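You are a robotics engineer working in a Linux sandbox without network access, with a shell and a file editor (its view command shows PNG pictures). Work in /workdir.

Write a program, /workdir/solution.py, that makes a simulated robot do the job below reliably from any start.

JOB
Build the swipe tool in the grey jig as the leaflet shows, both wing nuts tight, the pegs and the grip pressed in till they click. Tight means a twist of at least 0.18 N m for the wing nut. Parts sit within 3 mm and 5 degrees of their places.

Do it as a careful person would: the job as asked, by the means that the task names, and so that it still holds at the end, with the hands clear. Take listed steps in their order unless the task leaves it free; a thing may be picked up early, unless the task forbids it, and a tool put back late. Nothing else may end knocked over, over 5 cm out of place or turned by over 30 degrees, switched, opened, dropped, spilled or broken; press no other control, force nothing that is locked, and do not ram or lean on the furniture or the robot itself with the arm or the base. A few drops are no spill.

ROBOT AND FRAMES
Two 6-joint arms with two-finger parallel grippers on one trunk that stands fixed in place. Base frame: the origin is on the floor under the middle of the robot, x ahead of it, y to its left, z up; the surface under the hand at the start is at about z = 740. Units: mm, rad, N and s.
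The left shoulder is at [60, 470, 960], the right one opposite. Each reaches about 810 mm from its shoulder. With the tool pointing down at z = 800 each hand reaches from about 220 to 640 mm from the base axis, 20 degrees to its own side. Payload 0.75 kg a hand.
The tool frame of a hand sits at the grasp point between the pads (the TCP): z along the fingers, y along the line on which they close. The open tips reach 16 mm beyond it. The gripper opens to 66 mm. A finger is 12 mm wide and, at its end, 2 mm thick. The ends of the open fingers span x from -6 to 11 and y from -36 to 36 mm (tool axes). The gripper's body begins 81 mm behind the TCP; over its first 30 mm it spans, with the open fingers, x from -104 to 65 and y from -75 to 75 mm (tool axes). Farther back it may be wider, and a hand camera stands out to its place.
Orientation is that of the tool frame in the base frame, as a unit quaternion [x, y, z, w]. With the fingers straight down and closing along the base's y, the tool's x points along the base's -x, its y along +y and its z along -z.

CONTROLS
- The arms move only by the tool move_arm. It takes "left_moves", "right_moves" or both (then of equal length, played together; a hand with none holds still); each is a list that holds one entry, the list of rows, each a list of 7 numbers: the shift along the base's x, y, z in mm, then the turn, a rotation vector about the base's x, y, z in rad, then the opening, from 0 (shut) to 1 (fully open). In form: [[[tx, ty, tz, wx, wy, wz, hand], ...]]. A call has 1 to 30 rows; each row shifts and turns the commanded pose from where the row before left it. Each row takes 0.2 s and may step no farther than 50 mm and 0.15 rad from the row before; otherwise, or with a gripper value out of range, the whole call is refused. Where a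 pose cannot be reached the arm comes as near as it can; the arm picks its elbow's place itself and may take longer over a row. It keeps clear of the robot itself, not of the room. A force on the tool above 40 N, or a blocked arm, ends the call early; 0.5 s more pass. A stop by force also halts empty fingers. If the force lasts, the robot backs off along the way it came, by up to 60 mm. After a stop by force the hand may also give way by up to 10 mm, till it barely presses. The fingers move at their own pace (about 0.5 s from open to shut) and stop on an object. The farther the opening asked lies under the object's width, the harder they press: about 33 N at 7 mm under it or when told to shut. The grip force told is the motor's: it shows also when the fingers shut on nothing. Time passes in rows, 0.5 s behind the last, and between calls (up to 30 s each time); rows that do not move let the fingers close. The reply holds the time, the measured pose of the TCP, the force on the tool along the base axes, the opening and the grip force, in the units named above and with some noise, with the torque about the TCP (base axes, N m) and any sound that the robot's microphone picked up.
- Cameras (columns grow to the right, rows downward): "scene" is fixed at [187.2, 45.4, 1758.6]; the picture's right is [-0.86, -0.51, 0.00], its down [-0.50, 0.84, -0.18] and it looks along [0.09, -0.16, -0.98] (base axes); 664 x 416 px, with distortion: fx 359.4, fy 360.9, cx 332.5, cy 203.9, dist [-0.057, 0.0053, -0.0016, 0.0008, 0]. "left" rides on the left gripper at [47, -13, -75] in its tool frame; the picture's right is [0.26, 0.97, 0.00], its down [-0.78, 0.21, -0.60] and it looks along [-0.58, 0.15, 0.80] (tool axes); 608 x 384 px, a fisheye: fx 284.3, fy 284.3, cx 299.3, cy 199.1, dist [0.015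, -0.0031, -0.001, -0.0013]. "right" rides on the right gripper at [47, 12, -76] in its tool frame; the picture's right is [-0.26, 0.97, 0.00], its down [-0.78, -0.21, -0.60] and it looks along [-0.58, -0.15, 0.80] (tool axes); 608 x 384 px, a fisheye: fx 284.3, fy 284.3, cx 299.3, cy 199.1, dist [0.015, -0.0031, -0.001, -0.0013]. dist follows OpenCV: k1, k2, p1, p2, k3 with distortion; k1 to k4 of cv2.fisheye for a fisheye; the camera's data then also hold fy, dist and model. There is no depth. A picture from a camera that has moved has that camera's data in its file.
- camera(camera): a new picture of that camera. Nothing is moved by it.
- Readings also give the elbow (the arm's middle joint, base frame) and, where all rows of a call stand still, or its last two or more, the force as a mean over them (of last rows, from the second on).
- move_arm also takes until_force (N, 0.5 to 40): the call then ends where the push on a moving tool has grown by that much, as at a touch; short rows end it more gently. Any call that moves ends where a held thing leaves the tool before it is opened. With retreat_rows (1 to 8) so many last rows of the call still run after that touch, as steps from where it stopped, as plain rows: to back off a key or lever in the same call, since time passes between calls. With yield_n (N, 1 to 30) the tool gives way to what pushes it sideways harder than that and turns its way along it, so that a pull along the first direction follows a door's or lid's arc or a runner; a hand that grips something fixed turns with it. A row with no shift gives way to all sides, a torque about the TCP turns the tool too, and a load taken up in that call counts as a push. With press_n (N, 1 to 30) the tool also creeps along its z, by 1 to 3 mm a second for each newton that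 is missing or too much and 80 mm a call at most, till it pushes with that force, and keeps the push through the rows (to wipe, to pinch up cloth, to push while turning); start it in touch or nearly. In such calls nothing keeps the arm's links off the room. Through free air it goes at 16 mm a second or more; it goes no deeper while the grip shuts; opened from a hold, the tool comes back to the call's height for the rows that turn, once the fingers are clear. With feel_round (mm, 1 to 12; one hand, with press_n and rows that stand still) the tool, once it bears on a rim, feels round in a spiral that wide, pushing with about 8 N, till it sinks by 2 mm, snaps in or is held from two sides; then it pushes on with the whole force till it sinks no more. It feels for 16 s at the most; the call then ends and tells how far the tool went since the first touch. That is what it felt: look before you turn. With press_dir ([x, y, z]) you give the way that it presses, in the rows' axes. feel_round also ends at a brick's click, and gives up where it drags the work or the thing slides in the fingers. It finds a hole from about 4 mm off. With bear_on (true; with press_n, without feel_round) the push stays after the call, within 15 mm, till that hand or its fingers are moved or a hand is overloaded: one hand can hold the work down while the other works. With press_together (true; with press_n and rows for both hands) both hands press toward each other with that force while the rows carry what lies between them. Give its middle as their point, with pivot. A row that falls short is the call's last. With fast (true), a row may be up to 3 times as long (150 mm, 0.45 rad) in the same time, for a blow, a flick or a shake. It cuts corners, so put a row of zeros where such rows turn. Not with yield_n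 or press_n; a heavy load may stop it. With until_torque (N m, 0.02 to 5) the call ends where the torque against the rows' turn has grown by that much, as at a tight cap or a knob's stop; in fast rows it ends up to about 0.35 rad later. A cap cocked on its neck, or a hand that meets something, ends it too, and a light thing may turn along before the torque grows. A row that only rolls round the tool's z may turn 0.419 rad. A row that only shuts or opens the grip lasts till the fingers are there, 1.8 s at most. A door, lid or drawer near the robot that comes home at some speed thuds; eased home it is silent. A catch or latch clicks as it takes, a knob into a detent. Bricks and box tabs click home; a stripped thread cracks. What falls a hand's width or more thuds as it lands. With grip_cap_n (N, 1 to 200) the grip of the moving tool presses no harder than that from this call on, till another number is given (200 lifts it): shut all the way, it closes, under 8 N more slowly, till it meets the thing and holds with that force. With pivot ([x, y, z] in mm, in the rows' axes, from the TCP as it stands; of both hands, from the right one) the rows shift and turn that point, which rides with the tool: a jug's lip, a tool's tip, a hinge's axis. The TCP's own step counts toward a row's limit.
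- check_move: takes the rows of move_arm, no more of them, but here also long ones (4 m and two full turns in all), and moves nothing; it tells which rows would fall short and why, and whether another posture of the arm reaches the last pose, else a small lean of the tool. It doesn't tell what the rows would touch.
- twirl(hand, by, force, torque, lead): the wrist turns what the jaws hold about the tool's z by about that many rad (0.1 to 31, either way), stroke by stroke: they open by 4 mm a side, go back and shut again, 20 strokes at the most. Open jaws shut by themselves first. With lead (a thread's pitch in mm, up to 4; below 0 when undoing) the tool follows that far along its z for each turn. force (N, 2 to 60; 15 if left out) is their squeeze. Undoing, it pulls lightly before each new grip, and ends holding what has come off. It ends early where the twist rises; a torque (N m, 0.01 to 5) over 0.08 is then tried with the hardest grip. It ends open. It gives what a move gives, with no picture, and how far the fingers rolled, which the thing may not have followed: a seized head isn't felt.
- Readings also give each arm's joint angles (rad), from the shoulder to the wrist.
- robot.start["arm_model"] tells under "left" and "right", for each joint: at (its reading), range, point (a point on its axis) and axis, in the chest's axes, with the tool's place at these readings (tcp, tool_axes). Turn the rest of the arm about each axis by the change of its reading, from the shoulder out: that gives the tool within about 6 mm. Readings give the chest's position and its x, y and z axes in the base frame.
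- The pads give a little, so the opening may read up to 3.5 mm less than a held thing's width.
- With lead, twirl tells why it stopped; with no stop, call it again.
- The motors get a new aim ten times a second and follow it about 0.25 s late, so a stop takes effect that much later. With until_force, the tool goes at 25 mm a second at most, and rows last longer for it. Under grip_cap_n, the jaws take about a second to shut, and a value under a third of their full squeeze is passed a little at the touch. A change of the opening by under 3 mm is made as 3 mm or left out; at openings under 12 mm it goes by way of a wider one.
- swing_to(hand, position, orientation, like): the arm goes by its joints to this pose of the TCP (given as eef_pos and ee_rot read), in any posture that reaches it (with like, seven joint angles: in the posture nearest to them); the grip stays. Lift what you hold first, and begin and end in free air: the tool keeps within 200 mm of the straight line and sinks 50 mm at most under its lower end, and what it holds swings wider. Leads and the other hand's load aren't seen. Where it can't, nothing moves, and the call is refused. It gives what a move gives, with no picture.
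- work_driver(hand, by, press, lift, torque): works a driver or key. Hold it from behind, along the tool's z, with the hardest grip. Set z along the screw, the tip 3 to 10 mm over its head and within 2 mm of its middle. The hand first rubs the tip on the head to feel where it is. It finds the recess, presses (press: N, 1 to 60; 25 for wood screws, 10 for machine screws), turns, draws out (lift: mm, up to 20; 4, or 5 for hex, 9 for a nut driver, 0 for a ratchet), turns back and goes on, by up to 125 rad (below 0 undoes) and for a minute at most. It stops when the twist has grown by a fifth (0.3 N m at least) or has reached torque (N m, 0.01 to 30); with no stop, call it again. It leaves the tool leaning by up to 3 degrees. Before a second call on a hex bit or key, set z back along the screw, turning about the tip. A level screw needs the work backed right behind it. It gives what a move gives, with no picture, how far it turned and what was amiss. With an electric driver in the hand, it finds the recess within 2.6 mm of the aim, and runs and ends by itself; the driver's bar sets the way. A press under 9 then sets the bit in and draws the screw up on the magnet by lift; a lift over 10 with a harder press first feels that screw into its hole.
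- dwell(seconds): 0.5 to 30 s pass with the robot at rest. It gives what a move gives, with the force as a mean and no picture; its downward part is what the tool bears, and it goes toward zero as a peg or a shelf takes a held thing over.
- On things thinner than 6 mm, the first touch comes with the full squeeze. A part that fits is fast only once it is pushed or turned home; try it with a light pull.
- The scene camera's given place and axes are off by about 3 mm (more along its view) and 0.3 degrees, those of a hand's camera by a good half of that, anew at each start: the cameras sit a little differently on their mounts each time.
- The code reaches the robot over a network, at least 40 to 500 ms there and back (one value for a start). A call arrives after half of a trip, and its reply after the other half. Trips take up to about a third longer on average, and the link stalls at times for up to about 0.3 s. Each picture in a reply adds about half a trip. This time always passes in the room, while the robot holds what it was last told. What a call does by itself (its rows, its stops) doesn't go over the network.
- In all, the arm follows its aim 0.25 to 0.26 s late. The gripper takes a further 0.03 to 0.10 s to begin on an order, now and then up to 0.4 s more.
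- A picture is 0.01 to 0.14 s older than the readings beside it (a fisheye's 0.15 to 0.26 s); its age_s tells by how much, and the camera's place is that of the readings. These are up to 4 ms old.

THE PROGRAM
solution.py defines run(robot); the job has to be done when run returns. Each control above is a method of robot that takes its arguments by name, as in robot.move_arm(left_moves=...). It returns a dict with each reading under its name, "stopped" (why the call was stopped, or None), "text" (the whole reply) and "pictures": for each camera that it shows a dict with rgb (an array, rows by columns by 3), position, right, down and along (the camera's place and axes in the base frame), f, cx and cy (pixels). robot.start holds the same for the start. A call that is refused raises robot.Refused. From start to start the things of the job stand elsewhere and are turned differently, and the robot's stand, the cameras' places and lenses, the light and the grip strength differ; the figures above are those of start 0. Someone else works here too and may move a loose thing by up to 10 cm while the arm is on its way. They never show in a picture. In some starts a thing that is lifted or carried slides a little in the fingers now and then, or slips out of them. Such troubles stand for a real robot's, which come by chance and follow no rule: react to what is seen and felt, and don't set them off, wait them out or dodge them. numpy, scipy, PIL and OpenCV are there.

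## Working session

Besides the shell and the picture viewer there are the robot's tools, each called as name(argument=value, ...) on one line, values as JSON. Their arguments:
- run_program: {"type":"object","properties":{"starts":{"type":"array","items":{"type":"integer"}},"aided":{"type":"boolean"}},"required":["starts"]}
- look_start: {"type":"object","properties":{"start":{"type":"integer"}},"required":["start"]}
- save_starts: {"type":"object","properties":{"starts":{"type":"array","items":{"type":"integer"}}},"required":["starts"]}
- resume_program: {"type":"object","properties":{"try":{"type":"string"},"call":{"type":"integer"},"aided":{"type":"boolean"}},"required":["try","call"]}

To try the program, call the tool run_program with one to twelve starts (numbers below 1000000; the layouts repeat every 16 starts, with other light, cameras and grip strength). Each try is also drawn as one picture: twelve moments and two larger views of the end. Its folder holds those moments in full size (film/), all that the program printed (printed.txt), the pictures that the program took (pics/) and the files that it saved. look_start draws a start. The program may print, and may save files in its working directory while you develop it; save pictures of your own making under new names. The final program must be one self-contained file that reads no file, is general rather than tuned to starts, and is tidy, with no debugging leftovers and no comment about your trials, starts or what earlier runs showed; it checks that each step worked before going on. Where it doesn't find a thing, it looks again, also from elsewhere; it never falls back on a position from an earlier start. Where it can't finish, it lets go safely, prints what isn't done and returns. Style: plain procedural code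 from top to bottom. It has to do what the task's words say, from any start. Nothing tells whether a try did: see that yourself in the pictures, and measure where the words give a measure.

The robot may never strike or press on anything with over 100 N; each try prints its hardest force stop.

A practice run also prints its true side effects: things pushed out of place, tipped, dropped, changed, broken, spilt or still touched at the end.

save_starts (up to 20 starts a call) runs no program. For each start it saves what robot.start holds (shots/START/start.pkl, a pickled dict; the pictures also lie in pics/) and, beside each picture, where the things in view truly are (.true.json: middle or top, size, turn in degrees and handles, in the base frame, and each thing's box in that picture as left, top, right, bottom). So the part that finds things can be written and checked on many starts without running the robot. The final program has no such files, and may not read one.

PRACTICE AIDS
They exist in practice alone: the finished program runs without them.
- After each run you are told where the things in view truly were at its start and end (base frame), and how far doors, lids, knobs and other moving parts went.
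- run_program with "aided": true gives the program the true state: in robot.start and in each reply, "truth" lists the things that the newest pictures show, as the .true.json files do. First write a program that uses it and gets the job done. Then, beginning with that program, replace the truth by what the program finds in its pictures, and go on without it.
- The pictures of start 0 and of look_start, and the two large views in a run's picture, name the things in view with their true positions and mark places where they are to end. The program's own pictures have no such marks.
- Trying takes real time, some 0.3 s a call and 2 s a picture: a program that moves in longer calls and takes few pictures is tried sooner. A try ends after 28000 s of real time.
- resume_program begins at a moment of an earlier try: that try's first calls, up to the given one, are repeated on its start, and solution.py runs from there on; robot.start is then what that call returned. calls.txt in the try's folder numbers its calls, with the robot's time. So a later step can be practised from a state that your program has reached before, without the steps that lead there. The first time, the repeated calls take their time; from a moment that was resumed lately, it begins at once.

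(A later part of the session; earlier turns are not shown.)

View /tmp/a.png

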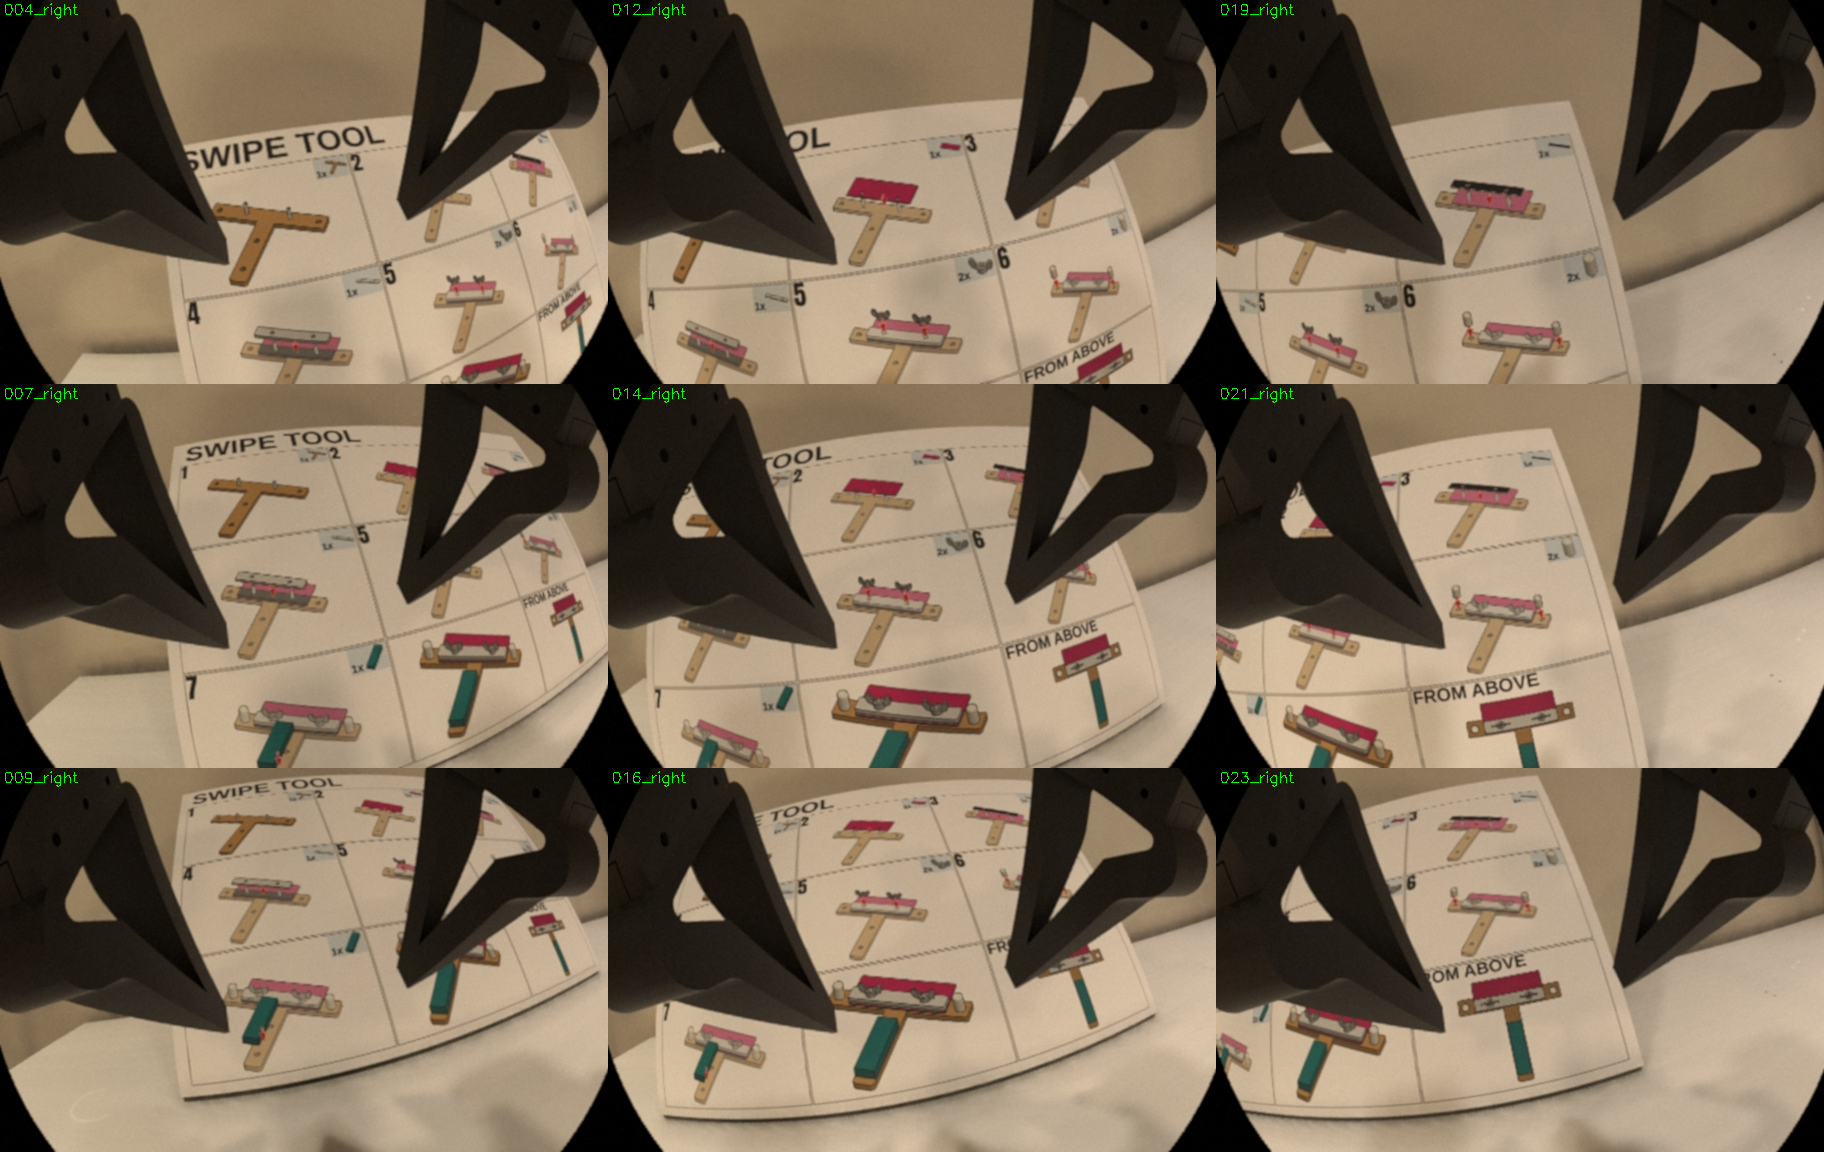

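View /tmp/b.png

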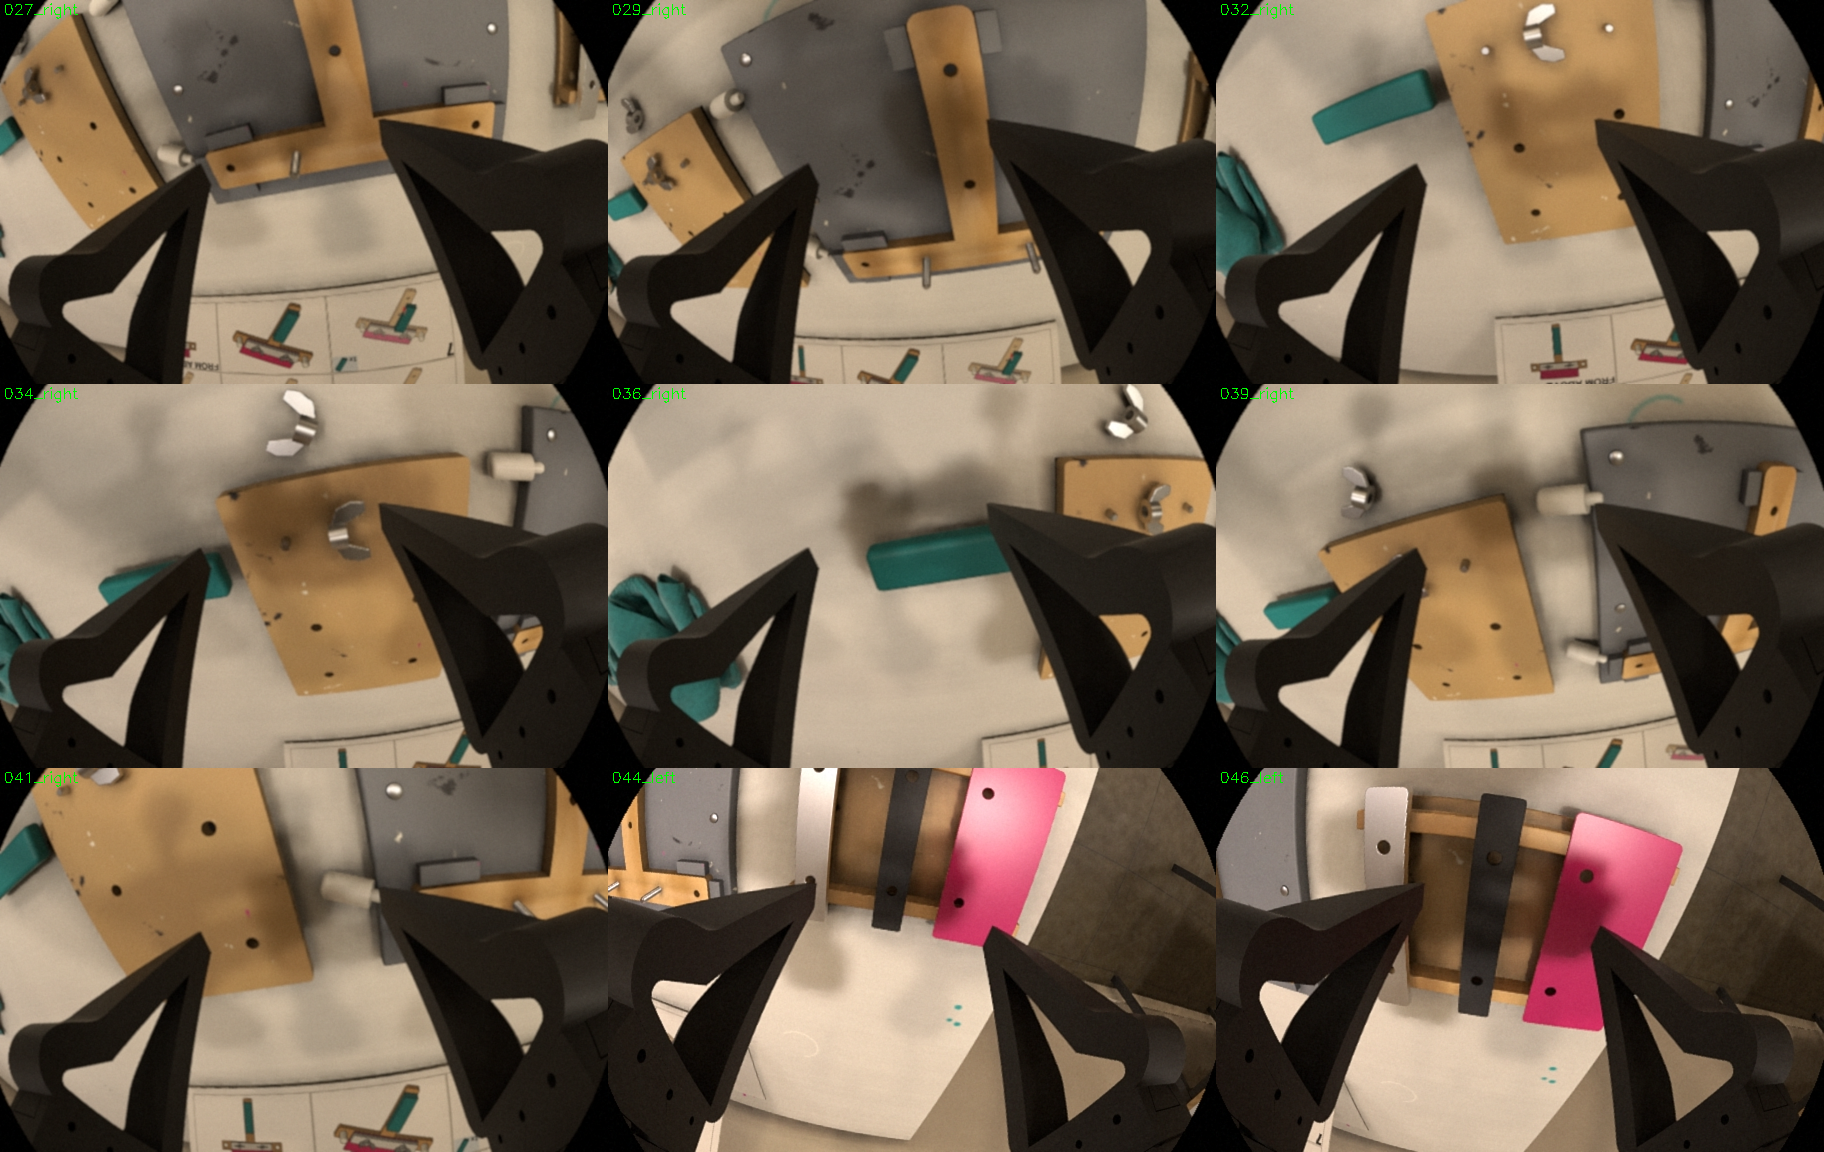

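```bash
cd /workdir; cat > solution.py <<'E'
import numpy as np, pickle, time
from scipy.spatial.transform import Rotation as Rot
np.set_printoptions(precision=2, suppress=True)
DOWN=np.diag([-1.,1,-1])
def run(robot):
    st=robot.start
    LOG=[]
    cmd={h:(np.array(st[h+'_eef_pos']),Rot.from_quat(st[h+'_ee_rot']).as_matrix()) for h in('left','right')}
    def go(h,p,R,g=1.0,still=2,step=30,**kw):
        p0,R0=cmd[h]
        d=np.array(p,float)-p0; w=Rot.from_matrix(R@R0.T).as_rotvec()
        n=int(max(1,np.ceil(np.linalg.norm(d)/step),np.ceil(np.linalg.norm(w)/0.12)))
        rows=[list(d/n)+list(w/n)+[g]]*n+[[0,0,0,0,0,0,g]]*still
        t=time.time()
        r=robot.move_arm(**{h+'_moves':[[[float(x) for x in q] for q in rows]]},**kw)
        cmd[h]=(np.array(p,float),R)
        Rm=Rot.from_quat(r[h+'_ee_rot']).as_matrix()
        print(h,r['time_s'],'d',d,'err',np.array(r[h+'_eef_pos'])-p,np.degrees(Rot.from_matrix(Rm@R.T).as_rotvec()),r['stopped'],r[h+'_wrist_force'],r[h+'_torque'])
        LOG.append((h,cmd[h],{k:v for k,v in r.items() if k!='pictures'}))
        return r
    def pose(yaw=0,pitch=0,roll=0): return Rot.from_euler('z',yaw,degrees=True).as_matrix()@Rot.from_euler('y',-pitch,degrees=True).as_matrix()@Rot.from_euler('x',roll,degrees=True).as_matrix()@DOWN
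    p=np.array([430,-75,830.])
    go('right',p,pose())
    for k in range(4): go('right',p,pose())
    for ax in range(3):
        e=np.eye(3)[ax]
        for s in [2]*6+[-2]*12+[6]*2+[1]*4:
            p=p+e*s; go('right',p,pose(),still=0)
        go('right',p,pose()); go('right',p,pose())
    for s in (20,-20,20,-20,5,-5,5,-5):
        p=p+[0,0,s]; go('right',p,pose(),still=0); go('right',p,pose(),still=1); go('right',p,pose(),still=8)
    print(robot.check_move(right_moves=[[[400,0,0,0,0,0,1]]]))
    print(robot.dwell(seconds=1)['text'])
    pickle.dump((LOG,{k:v for k,v in st.items() if k!='pictures'}),open('log.pkl','wb'))
E
```

```text
(no output)
```

run_program(starts=[0])

```text
start 0: the program ran to its end; ended at 116 s after 109 calls; force stops 0; side effects: none; picture: runs/003_start0/film.png
truly, at the start (base frame, mm): swipe sheet middle [378.0, 221.0, 761.0], turned 2.0 degrees; rubber strip middle [380.0, 161.0, 761.0], turned 2.0 degrees; clamp bar middle [383.0, 108.0, 763.0], turned 2.0 degrees; wing nut middle [328.0, -292.0, 761.0], turned -179.0 degrees; wing nut middle [277.0, -307.0, 747.0], turned -32.0 degrees; guide peg middle [307.0, -197.0, 751.0], turned -95.0 degrees; guide peg middle [429.0, -197.0, 751.0], turned -105.0 degrees; teal grip middle [343.0, -410.0, 751.0], turned 0.0 degrees; parts block middle [390.0, -290.0, 750.0], turned -90.0 degrees; swipe paddle middle [378.0, -75.0, 768.0], turned -90.0 degrees; strip rest middle [380.0, 171.0, 750.0], turned -88.0 degrees; leaflet middle [719.0, -195.0, 873.0], turned -90.0 degrees
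truly, at the end (base frame, mm): swipe sheet middle [378.0, 221.0, 761.0], turned 2.0 degrees; rubber strip middle [380.0, 161.0, 761.0], turned 2.0 degrees; clamp bar middle [383.0, 108.0, 763.0], turned 2.0 degrees; wing nut middle [328.0, -292.0, 761.0], turned -179.0 degrees; wing nut middle [277.0, -307.0, 747.0], turned -32.0 degrees; guide peg middle [307.0, -197.0, 751.0], turned -95.0 degrees; guide peg middle [429.0, -197.0, 751.0], turned -105.0 degrees; teal grip middle [343.0, -410.0, 751.0], turned 0.0 degrees; swipe paddle middle [378.0, -75.0, 768.0], turned -90.0 degrees; parts block middle [390.0, -290.0, 750.0], turned -90.0 degrees; strip rest middle [380.0, 171.0, 750.0], turned -88.0 degrees; leaflet middle [719.0, -195.0, 873.0], turned -90.0 degrees
1 -1.3] [ 0.23 -0.23  0.11] None [2.2, 2.9, 3.2] [-0.2, 0.17, -0.01]
right 97.4 d [0. 0. 5.] err [-1.3 -1.8 -6.4] [0.   0.   0.11] None [-3.4, -3.4, -1.7] [0.26, -0.2, 0.02]
right 98.5 d [0. 0. 0.] err [-1.3 -1.8 -6.5] [-0.11  0.    0.11] None [-0.1, -0.3, 0.8] [0.09, -0.11, 0.0]
right 101.0 d [0. 0. 0.] err [-1.4 -1.8 -6.5] [-0.11  0.    0.11] None [0.1, -0.3, -0.6] [0.13, -0.07, -0.01]
right 101.8 d [ 0.  0. -5.] err [-1.1 -1.5 -1.6] [0.   0.   0.11] None [1.2, 0.4, 3.2] [-0.22, 0.22, 0.0]
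right 102.9 d [0. 0. 0.] err [-1.2 -1.5 -1.8] [0.   0.   0.11] None [0.0, 0.9, 2.5] [-0.25, 0.25, 0.02]
right 105.4 d [0. 0. 0.] err [-1.3 -1.7 -1.8] [0.   0.   0.11] None [-0.6, 0.5, 3.1] [-0.19, 0.18, 0.02]
right 106.2 d [0. 0. 5.] err [-1.5 -1.9 -6.9] [0.   0.   0.11] None [1.1, 2.1, -0.4] [0.22, -0.22, 0.05]
right 107.3 d [0. 0. 0.] err [-1.5 -2.  -6.9] [-0.11  0.    0.11] None [0.9, 0.0, -0.6] [0.21, -0.18, 0.03]
right 109.8 d [0. 0. 0.] err [-1.6 -2.1 -6.9] [-0.11  0.11  0.11] None [1.1, 1.1, -1.3] [0.2, -0.18, 0.02]
right 110.7 d [ 0.  0. -5.] err [-1.6 -2.  -2. ] [-0.11  0.    0.11] None [0.4, -0.5, 2.2] [-0.24, 0.2, 0.03]
right 111.7 d [0. 0. 0.] err [-1.6 -2.  -2.1] [-0.11  0.    0.11] None [-0.2, 0.5, 3.1] [-0.2, 0.26, 0.01]
right 114.2 d [0. 0. 0.] err [-1.5 -1.9 -2.5] [-0.11  0.    0.11] None [-1.0, -0.5, 2.5] [-0.19, 0.24, 0.02]
{'stopped': None, 'text': 'right hand would fall short: row 1 (row 1: joint 2 at its end (1 is at the shoulder); short by 321.0 mm and 0.0 rad; no clear posture reaches the last pose from here)', 'right hand would fall short': 'row 1 (row 1: joint 2 at its end (1 is at the shoulder); short by 321.0 mm and 0.0 rad; no clear posture reaches the last pose from here)', 'pictures': {}}
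time_s: 116.0
left_eef_pos: [278.8, 75.4, 1067.7]
left_ee_rot: [0.002, 1.0, 0.009, -0.005]
left_wrist_force: [-0.3, 0.6, -0.6]
left_mean force: [-0.06, 0.28, -0.17]
left_torque: [0.0, 0.0, -0.02]
left_width: 66.0
left_grip_force: 0.0
left_joint angles: [1.065, 0.351, 0.0, 1.066, 0.002, 1.745, 1.061]
left_elbow: [136.9, 331.1, 1221.0]
right_eef_pos: [432.5, -72.9, 831.3]
right_ee_rot: [-0.001, 1.0, -0.001, 0.0]
right_wrist_force: [-0.9, -0.5, 2.1]
right_mean force: [-0.66, -0.8, 1.82]
right_torque: [-0.17, 0.13, 0.03]
right_width: 66.0
right_grip_force: 0.0
right_joint angles: [0.817, 0.815, 0.0, 1.066, 0.0, 1.262, 0.815]
right_elbow: [236.9, -280.9, 1123.1]
chest position: [0.1, 0.0, 959.9]
chest axes: [[1.0, 0.0, 0.0], [0.0, 1.0, 0.0], [0.0, 0.0, 1.0]]
```

```bash
cd /workdir; ls runs runs/003*; cut -c1-400 runs/003*/printed.txt | sed 's/right //; s/None//; s/  */ /g'
```

```text
runs:
002_start0
003_start0

runs/003_start0:
calls.txt
film
film.png
log.pkl
pics
printed.txt
solution.py
3.0 d [ 90.3 166.6 -194.7] err [-1. -3.5 -3.1] [0. 0.23 0.11] [-11.5, -12.2, 0.4] [0.24, -0.27, 0.05]
4.3 d [0. 0. 0.] err [-0.9 -3.3 -3. ] [0. 0.11 0.11] [-9.8, -12.1, 1.1] [0.22, -0.21, 0.03]
5.6 d [0. 0. 0.] err [-0.8 -3.2 -3. ] [0. 0.11 0.11] [-10.0, -11.1, -0.1] [0.16, -0.21, 0.05]
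6.8 d [0. 0. 0.] err [-0.8 -3.1 -3. ] [0. 0.11 0.23] [-9.3, -10.1, 1.0] [0.15, -0.2, 0.07]
8.1 d [0. 0. 0.] err [-0.7 -3. -3. ] [0. 0.11 0.23] [-8.6, -8.1, 0.6] [0.16, -0.21, 0.03]
9.0 d [2. 0. 0.] err [-2.6 -2.9 -3.2] [0. 0.23 0.23] [-11.5, -13.1, 0.4] [0.21, -0.2, 0.06]
9.8 d [2. 0. 0.] err [-3.1 -1.4 -2.4] [0. 0.11 0.11] [-11.8, -12.5, 0.0] [0.23, -0.25, 0.03]
10.7 d [2. 0. 0.] err [-3.5 -1.8 -2.5] [0. 0.11 0. ] [-12.3, -13.0, -0.7] [0.18, -0.27, -0.01]
11.6 d [2. 0. 0.] err [-3.1 -1.8 -2.5] [0. 0.23 0. ] [-11.7, -12.3, 0.2] [0.19, -0.27, -0.02]
12.5 d [2. 0. 0.] err [-3.3 -1.1 -2.6] [0. 0.23 0. ] [-11.8, -11.8, 1.3] [0.24, -0.25, 0.01]
13.3 d [2. 0. 0.] err [-3.7 -1.2 -2.8] [0. 0.23 0. ] [-12.7, -13.0, 0.4] [0.19, -0.26, -0.01]
14.2 d [-2. 0. 0.] err [-1.4 -1.2 -3. ] [0. 0.23 0. ] [2.9, 2.6, 3.0] [-0.21, 0.14, 0.01]
15.1 d [-2. 0. 0.] err [ 0.2 -1.9 -4.2] [-0.11 0.34 0. ] [6.1, 5.8, 1.9] [-0.28, 0.21, 0.01]
15.9 d [-2. 0. 0.] err [-0.7 -3.3 -8.3] [-0.46 0.57 0.11] [10.2, 10.1, -0.2] [-0.28, 0.2, 0.03]
16.8 d [-2. 0. 0.] err [ -1.2 -3. -10. ] [-0.57 0.8 0.11] [11.1, 11.4, -1.2] [-0.26, 0.22, 0.01]
17.7 d [-2. 0. 0.] err [ -1.8 -3.2 -13. ] [-0.8 0.92 0.11] [13.4, 13.8, -3.0] [-0.27, 0.22, 0.03]
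18.7 d [-2. 0. 0.] err [ -2.2 -4. -16.4] [-0.92 1.15 0. ] [15.6, 14.6, -3.3] [-0.16, 0.26, -0.02]
19.5 d [-2. 0. 0.] err [ -2.5 -4. -15.6] [-0.92 1.03 0.11] [14.1, 14.3, -3.4] [-0.19, 0.33, 0.0]
20.4 d [-2. 0. 0.] err [ -2.2 -4.2 -15.4] [-0.92 1.03 0.11] [14.9, 14.6, -4.1] [-0.14, 0.33, -0.04]
21.3 d [-2. 0. 0.] err [ -2.7 -3.9 -15.5] [-0.92 1.03 0.11] [13.5, 15.2, -4.6] [-0.18, 0.27, -0.02]
22.1 d [-2. 0. 0.] err [ -3.1 -3.6 -15.6] [-0.92 1.03 0.11] [14.7, 14.7, -4.9] [-0.19, 0.3, -0.02]
23.0 d [-2. 0. 0.] err [ -2.5 -3.6 -15.5] [-0.92 0.92 0.11] [13.7, 15.4, -3.5] [-0.23, 0.3, -0.02]
23.9 d [-2. 0. 0.] err [ -2.5 -4.3 -15.1] [-0.92 0.92 0. ] [14.3, 14.7, -4.4] [-0.2, 0.28, -0.02]
24.8 d [6. 0. 0.] err [ -6. -2.5 -11.4] [-0.46 0.69 0. ] [-4.8, -4.8, -2.8] [0.33, -0.1, -0.07]
25.6 d [6. 0. 0.] err [-3.8 -1.5 -2.6] [0.11 0. 0. ] [-11.9, -11.8, 0.0] [0.32, -0.18, -0.08]
26.5 d [1. 0. 0.] err [-4. -1.4 -2.1] [0.11 0. 0. ] [-11.1, -13.1, 0.6] [0.32, -0.17, -0.06]
27.4 d [1. 0. 0.] err [-4.3 -1.5 -2.2] [0.11 0. 0. ] [-11.9, -12.8, 0.8] [0.31, -0.2, -0.04]
28.4 d [1. 0. 0.] err [-4.1 -1.5 -2.5] [0.11 0. 0. ] [-11.3, -12.3, 1.2] [0.31, -0.16, -0.01]
29.3 d [1. 0. 0.] err [-4.1 -1.5 -3.1] [0.11 0. 0. ] [-12.5, -12.5, -0.1] [0.29, -0.2, -0.07]
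30.6 d [0. 0. 0.] err [-3.9 -1.4 -3.1] [0.11 0. 0. ] [-11.6, -11.4, 0.4] [0.25, -0.13, -0.09]
31.9 d [0. 0. 0.] err [-3.8 -1.3 -3. ] [0.11 0. 0. ] [-10.2, -10.2, 0.0] [0.27, -0.19, -0.06]
32.7 d [0. 2. 0.] err [-3. -2.5 -2.3] [0.11 0. 0. ] [-10.5, -12.8, 1.3] [0.26, -0.16, -0.02]
33.6 d [0. 2. 0.] err [-1.6 -3.1 -2.6] [0.11 0. 0. ] [-12.2, -12.7, 0.9] [0.3, -0.2, -0.01]
34.5 d [0. 2. 0.] err [-2.5 -3.2 -2.4] [0.11 0. 0.11] [-12.2, -12.5, 0.2] [0.27, -0.2, -0.03]
35.4 d [0. 2. 0.] err [-1.5 -3.6 -2.8] [0.11 0. 0.11] [-11.6, -12.8, 0.6] [0.27, -0.13, 0.01]
36.2 d [0. 2. 0.] err [-2.4 -2.9 -2.6] [0.11 0. 0.11] [-12.0, -13.0, 0.9] [0.26, -0.21, 0.01]
37.1 d [0. 2. 0.] err [-1.7 -3.3 -2.9] [0.11 0. 0.11] [-12.0, -12.9, 0.7] [0.27, -0.2, -0.01]
38.0 d [ 0. -2. 0.] err [-1.9 -1.1 -2.9] [0. 0. 0.11] [-4.3, -4.9, 1.5] [-0.01, 0.11, -0.02]
38.8 d [ 0. -2. 0.] err [-2.3 0.4 -4.1] [0. 0.11 0.11] [7.0, 6.2, 2.1] [-0.21, 0.29, -0.01]
39.7 d [ 0. -2. 0.] err [-2.8 -0.7 -7.9] [-0.34 0.46 0.11] [9.1, 10.4, -0.3] [-0.22, 0.28, -0.04]
40.6 d [ 0. -2. 0.] err [ -3.7 -1.3 -10.9] [-0.57 0.57 0.11] [11.0, 11.7, -2.1] [-0.24, 0.22, -0.02]
41.5 d [ 0. -2. 0.] err [ -4.4 -1.2 -13.6] [-0.8 0.8 0. ] [13.3, 14.2, -2.9] [-0.22, 0.25, -0.02]
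42.3 d [ 0. -2. 0.] err [ -4.8 -2. -15.9] [-1.03 0.92 0. ] [15.1, 16.5, -4.7] [-0.19, 0.26, -0.01]
43.2 d [ 0. -2. 0.] err [ -4.6 -2.7 -15.6] [-0.92 0.92 0. ] [14.8, 15.7, -3.7] [-0.22, 0.27, -0.01]
44.1 d [ 0. -2. 0.] err [ -4.7 -2.3 -15.7] [-1.03 1.03 0. ] [15.0, 16.1, -3.8] [-0.22, 0.24, -0.02]
44.9 d [ 0. -2. 0.] err [ -4.8 -2.1 -15.5] [-0.92 0.92 0. ] [14.2, 15.4, -3.8] [-0.23, 0.28, -0.01]
45.8 d [ 0. -2. 0.] err [ -4.9 -2.1 -15.5] [-1.03 1.03 0. ] [14.5, 15.1, -3.6] [-0.19, 0.24, -0.03]
46.7 d [ 0. -2. 0.] err [ -4.8 -2.9 -15.2] [-1.03 1.03 0. ] [13.9, 14.1, -4.4] [-0.23, 0.23, -0.03]
47.5 d [ 0. -2. 0.] err [ -4.8 -2.1 -15.1] [-0.92 0.92 0. ] [13.3, 15.3, -4.6] [-0.18, 0.24, -0.03]
48.4 d [0. 6. 0.] err [ -3.1 -5.1 -10.9] [-0.46 0.46 0.11] [-5.9, -7.8, -1.8] [0.24, -0.2, 0.02]
49.3 d [0. 6. 0.] err [-2.6 -3.3 -3.2] [0. 0. 0.11] [-12.8, -12.7, 0.8] [0.27, -0.23, 0.0]
50.3 d [0. 1. 0.] err [-1.7 -2.9 -2.6] [ 0.11 -0.11 0.11] [-11.6, -12.1, 0.2] [0.24, -0.18, 0.0]
51.1 d [0. 1. 0.] err [-1.7 -3.1 -2.5] [ 0.11 -0.11 0.11] [-10.9, -11.3, 0.9] [0.25, -0.2, 0.01]
52.0 d [0. 1. 0.] err [-1.8 -3.3 -2.5] [ 0.11 -0.11 0.11] [-10.6, -11.2, 0.3] [0.22, -0.19, 0.01]
52.9 d [0. 1. 0.] err [-1.5 -3.6 -2.7] [ 0.11 -0.11 0.11] [-12.5, -12.5, 0.2] [0.23, -0.2, 0.01]
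54.1 d [0. 0. 0.] err [-2. -3. -2.5] [ 0.11 -0.11 0.11] [-9.4, -9.7, 0.8] [0.17, -0.15, -0.03]
55.4 d [0. 0. 0.] err [-1.9 -2.9 -2.5] [ 0.11 -0.11 0.11] [-8.8, -9.2, 0.2] [0.19, -0.12, 0.04]
56.3 d [0. 0. 2.] err [-1.9 -2.7 -2.7] [0. 0. 0.11] [-11.7, -12.5, 0.5] [0.23, -0.2, 0.03]
57.2 d [0. 0. 2.] err [-2. -2.8 -4.7] [0. 0. 0.11] [-6.3, -7.7, 0.7] [0.28, -0.2, 0.01]
58.0 d [0. 0. 2.] err [-2. -2.8 -5.7] [-0.23 0.23 0.11] [-9.7, -9.5, -0.9] [0.26, -0.18, 0.01]
58.9 d [0. 0. 2.] err [-2.4 -3.2 -7.5] [-0.34 0.34 0.11] [-7.7, -9.1, -1.7] [0.27, -0.21, 0.04]
59.8 d [0. 0. 2.] err [-2.7 -3.7 -9.3] [-0.46 0.46 0.11] [-4.1, -5.5, -2.9] [0.24, -0.21, 0.04]
60.6 d [0. 0. 2.] err [ -2.8 -3.8 -10.2] [-0.46 0.46 0.11] [-6.5, -7.7, -3.3] [0.26, -0.21, 0.0]
61.5 d [ 0. 0. -2.] err [-2.7 -3.7 -8. ] [-0.46 0.46 0.11] [-2.5, -3.3, -1.1] [-0.07, 0.09, -0.04]
62.4 d [ 0. 0. -2.] err [-2. -3.2 -6.1] [-0.34 0.34 0.11] [-0.8, 0.6, 1.5] [-0.23, 0.23, 0.02]
63.3 d [ 0. 0. -2.] err [-1.2 -2.2 -4. ] [-0.11 0.11 0.11] [3.7, 4.7, 1.4] [-0.24, 0.22, 0.02]
64.1 d [ 0. 0. -2.] err [-1.3 -2.2 -2.1] [-0.11 0.11 0.11] [-1.9, -2.3, 2.1] [-0.22, 0.18, 0.03]
65.0 d [ 0. 0. -2.] err [-1. -1.4 -0.4] [ 0.11 -0.11 0.11] [0.2, -0.4, 2.4] [-0.23, 0.25, 0.03]
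65.9 d [ 0. 0. -2.] err [-0.5 -0.8 1.4] [ 0.34 -0.34 0.11] [-0.2, 0.3, 4.0] [-0.22, 0.23, 0.02]
66.8 d [ 0. 0. -2.] err [-0.3 -0.6 2. ] [ 0.34 -0.34 0.11] [0.6, 1.2, 4.7] [-0.23, 0.24, 0.03]
67.6 d [ 0. 0. -2.] err [-0.1 -0.6 1.8] [ 0.34 -0.46 0.11] [1.7, 1.4, 4.5] [-0.25, 0.26, -0.03]
68.5 d [ 0. 0. -2.] err [-0.2 -0.6 1.7] [ 0.34 -0.34 0.11] [0.1, 1.3, 4.5] [-0.19, 0.23, 0.06]
69.4 d [ 0. 0. -2.] err [-0.2 -0.7 1.9] [ 0.34 -0.46 0.11] [2.0, 1.2, 3.9] [-0.23, 0.26, 0.03]
70.2 d [ 0. 0. -2.] err [-0.9 -1.1 1.5] [ 0.34 -0.23 0.11] [1.1, 1.5, 4.1] [-0.25, 0.26, 0.01]
71.1 d [ 0. 0. -2.] err [-1.1 -1.4 0.6] [ 0.11 -0.11 0.11] [-0.8, -1.6, 3.7] [-0.22, 0.21, 0.02]
72.0 d [0. 0. 6.] err [-1.6 -1.9 -5.5] [0. 0. 0.11] [-2.7, -2.0, 0.5] [0.29, -0.2, 0.04]
72.8 d [0. 0. 6.] err [ -3.4 -4.2 -11.4] [-0.57 0.57 0.11] [-5.9, -6.4, -2.9] [0.26, -0.24, 0.01]
73.7 d [0. 0. 1.] err [ -3.6 -4.4 -11.9] [-0.69 0.57 0.11] [-5.9, -6.2, -3.5] [0.23, -0.19, -0.01]
74.6 d [0. 0. 1.] err [ -3.5 -4.1 -12.6] [-0.69 0.57 0.11] [-3.2, -2.8, -2.5] [0.23, -0.2, -0.03]
75.5 d [0. 0. 1.] err [ -3.9 -4.5 -13.4] [-0.8 0.69 0.11] [-3.6, -4.6, -3.5] [0.27, -0.22, -0.02]
76.3 d [0. 0. 1.] err [ -3.9 -4.5 -14.1] [-0.8 0.69 0.11] [-0.5, 0.8, -4.1] [0.23, -0.21, 0.01]
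77.6 d [0. 0. 0.] err [ -3.8 -4.4 -13.5] [-0.8 0.69 0.11] [0.1, 0.7, -4.7] [0.25, -0.2, 0.01]
78.9 d [0. 0. 0.] err [ -3.7 -4.3 -13.1] [-0.69 0.69 0.11] [1.4, 0.0, -4.0] [0.23, -0.21, 0.0]
79.8 d [ 0. 0. 20.] err [ -4.6 -5.1 -19.7] [-1.26 1.15 0.11] [1.0, 1.0, -6.7] [0.19, -0.21, 0.01]
80.8 d [0. 0. 0.] err [ -4.3 -5. -19.3] [-1.26 1.15 0.11] [1.1, 1.2, -6.4] [0.25, -0.2, 0.0]
83.3 d [0. 0. 0.] err [ -4. -4.8 -18. ] [-1.15 1.03 0.11] [0.8, -0.2, -6.6] [0.23, -0.19, 0.0]
84.2 d [ 0. 0. -20.] err [-1.2 -1.2 -1.5] [ 0.11 -0.11 0.11] [4.9, 5.7, 2.9] [-0.24, 0.21, 0.01]
85.2 d [0. 0. 0.] err [-1.3 -1.4 -2. ] [ 0.11 -0.11 0.11] [5.2, 4.7, 2.9] [-0.24, 0.25, 0.04]
87.7 d [0. 0. 0.] err [-1.5 -1.8 -2.6] [0. 0. 0.11] [4.0, 3.8, 1.9] [-0.21, 0.22, -0.03]
88.6 d [ 0. 0. 20.] err [ -3.9 -4.4 -17.8] [-1.15 1.03 0.11] [-1.8, -1.0, -6.9] [0.23, -0.19, 0.04]
89.7 d [0. 0. 0.] err [ -3.6 -4.3 -17. ] [-1.03 1.03 0.11] [-1.0, -1.1, -6.1] [0.27, -0.22, 0.02]
92.1 d [0. 0. 0.] err [ -3.4 -4. -16.1] [-1.03 0.92 0.11] [2.2, 3.3, -4.7] [0.15, -0.11, 0.01]
93.0 d [ 0. 0. -20.] err [-0.1 -0.4 0.8] [ 0.34 -0.34 0.11] [2.6, 3.4, 3.7] [-0.23, 0.22, 0.01]
94.1 d [0. 0. 0.] err [-0.4 -0.7 -0.9] [ 0.23 -0.23 0.11] [3.2, 3.4, 4.0] [-0.24, 0.23, -0.01]
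96.5 d [0. 0. 0.] err [-0.7 -1.1 -1.3] [ 0.23 -0.23 0.11] [2.2, 2.9, 3.2] [-0.2, 0.17, -0.01]
97.4 d [0. 0. 5.] err [-1.3 -1.8 -6.4] [0. 0. 0.11] [-3.4, -3.4, -1.7] [0.26, -0.2, 0.02]
98.5 d [0. 0. 0.] err [-1.3 -1.8 -6.5] [-0.11 0. 0.11] [-0.1, -0.3, 0.8] [0.09, -0.11, 0.0]
101.0 d [0. 0. 0.] err [-1.4 -1.8 -6.5] [-0.11 0. 0.11] [0.1, -0.3, -0.6] [0.13, -0.07, -0.01]
101.8 d [ 0. 0. -5.] err [-1.1 -1.5 -1.6] [0. 0. 0.11] [1.2, 0.4, 3.2] [-0.22, 0.22, 0.0]
102.9 d [0. 0. 0.] err [-1.2 -1.5 -1.8] [0. 0. 0.11] [0.0, 0.9, 2.5] [-0.25, 0.25, 0.02]
105.4 d [0. 0. 0.] err [-1.3 -1.7 -1.8] [0. 0. 0.11] [-0.6, 0.5, 3.1] [-0.19, 0.18, 0.02]
106.2 d [0. 0. 5.] err [-1.5 -1.9 -6.9] [0. 0. 0.11] [1.1, 2.1, -0.4] [0.22, -0.22, 0.05]
107.3 d [0. 0. 0.] err [-1.5 -2. -6.9] [-0.11 0. 0.11] [0.9, 0.0, -0.6] [0.21, -0.18, 0.03]
109.8 d [0. 0. 0.] err [-1.6 -2.1 -6.9] [-0.11 0.11 0.11] [1.1, 1.1, -1.3] [0.2, -0.18, 0.02]
110.7 d [ 0. 0. -5.] err [-1.6 -2. -2. ] [-0.11 0. 0.11] [0.4, -0.5, 2.2] [-0.24, 0.2, 0.03]
111.7 d [0. 0. 0.] err [-1.6 -2. -2.1] [-0.11 0. 0.11] [-0.2, 0.5, 3.1] [-0.2, 0.26, 0.01]
114.2 d [0. 0. 0.] err [-1.5 -1.9 -2.5] [-0.11 0. 0.11] [-1.0, -0.5, 2.5] [-0.19, 0.24, 0.02]
{'stopped': , 'text': 'hand would fall short: row 1 (row 1: joint 2 at its end (1 is at the shoulder); short by 321.0 mm and 0.0 rad; no clear posture reaches the last pose from here)', 'right hand would fall short': 'row 1 (row 1: joint 2 at its end (1 is at the shoulder); short by 321.0 mm and 0.0 rad; no clear posture reaches the last pose from here)', 'pictures': {}}
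time_s: 116.0
left_eef_pos: [278.8, 75.4, 1067.7]
left_ee_rot: [0.002, 1.0, 0.009, -0.005]
left_wrist_force: [-0.3, 0.6, -0.6]
left_mean force: [-0.06, 0.28, -0.17]
left_torque: [0.0, 0.0, -0.02]
left_width: 66.0
left_grip_force: 0.0
left_joint angles: [1.065, 0.351, 0.0, 1.066, 0.002, 1.745, 1.061]
left_elbow: [136.9, 331.1, 1221.0]
right_eef_pos: [432.5, -72.9, 831.3]
right_ee_rot: [-0.001, 1.0, -0.001, 0.0]
right_wrist_force: [-0.9, -0.5, 2.1]
right_mean force: [-0.66, -0.8, 1.82]
right_torque: [-0.17, 0.13, 0.03]
right_width: 66.0
right_grip_force: 0.0
right_joint angles: [0.817, 0.815, 0.0, 1.066, 0.0, 1.262, 0.815]
right_elbow: [236.9, -280.9, 1123.1]
chest position: [0.1, 0.0, 959.9]
chest axes: [[1.0, 0.0, 0.0], [0.0, 1.0, 0.0], [0.0, 0.0, 1.0]]
```

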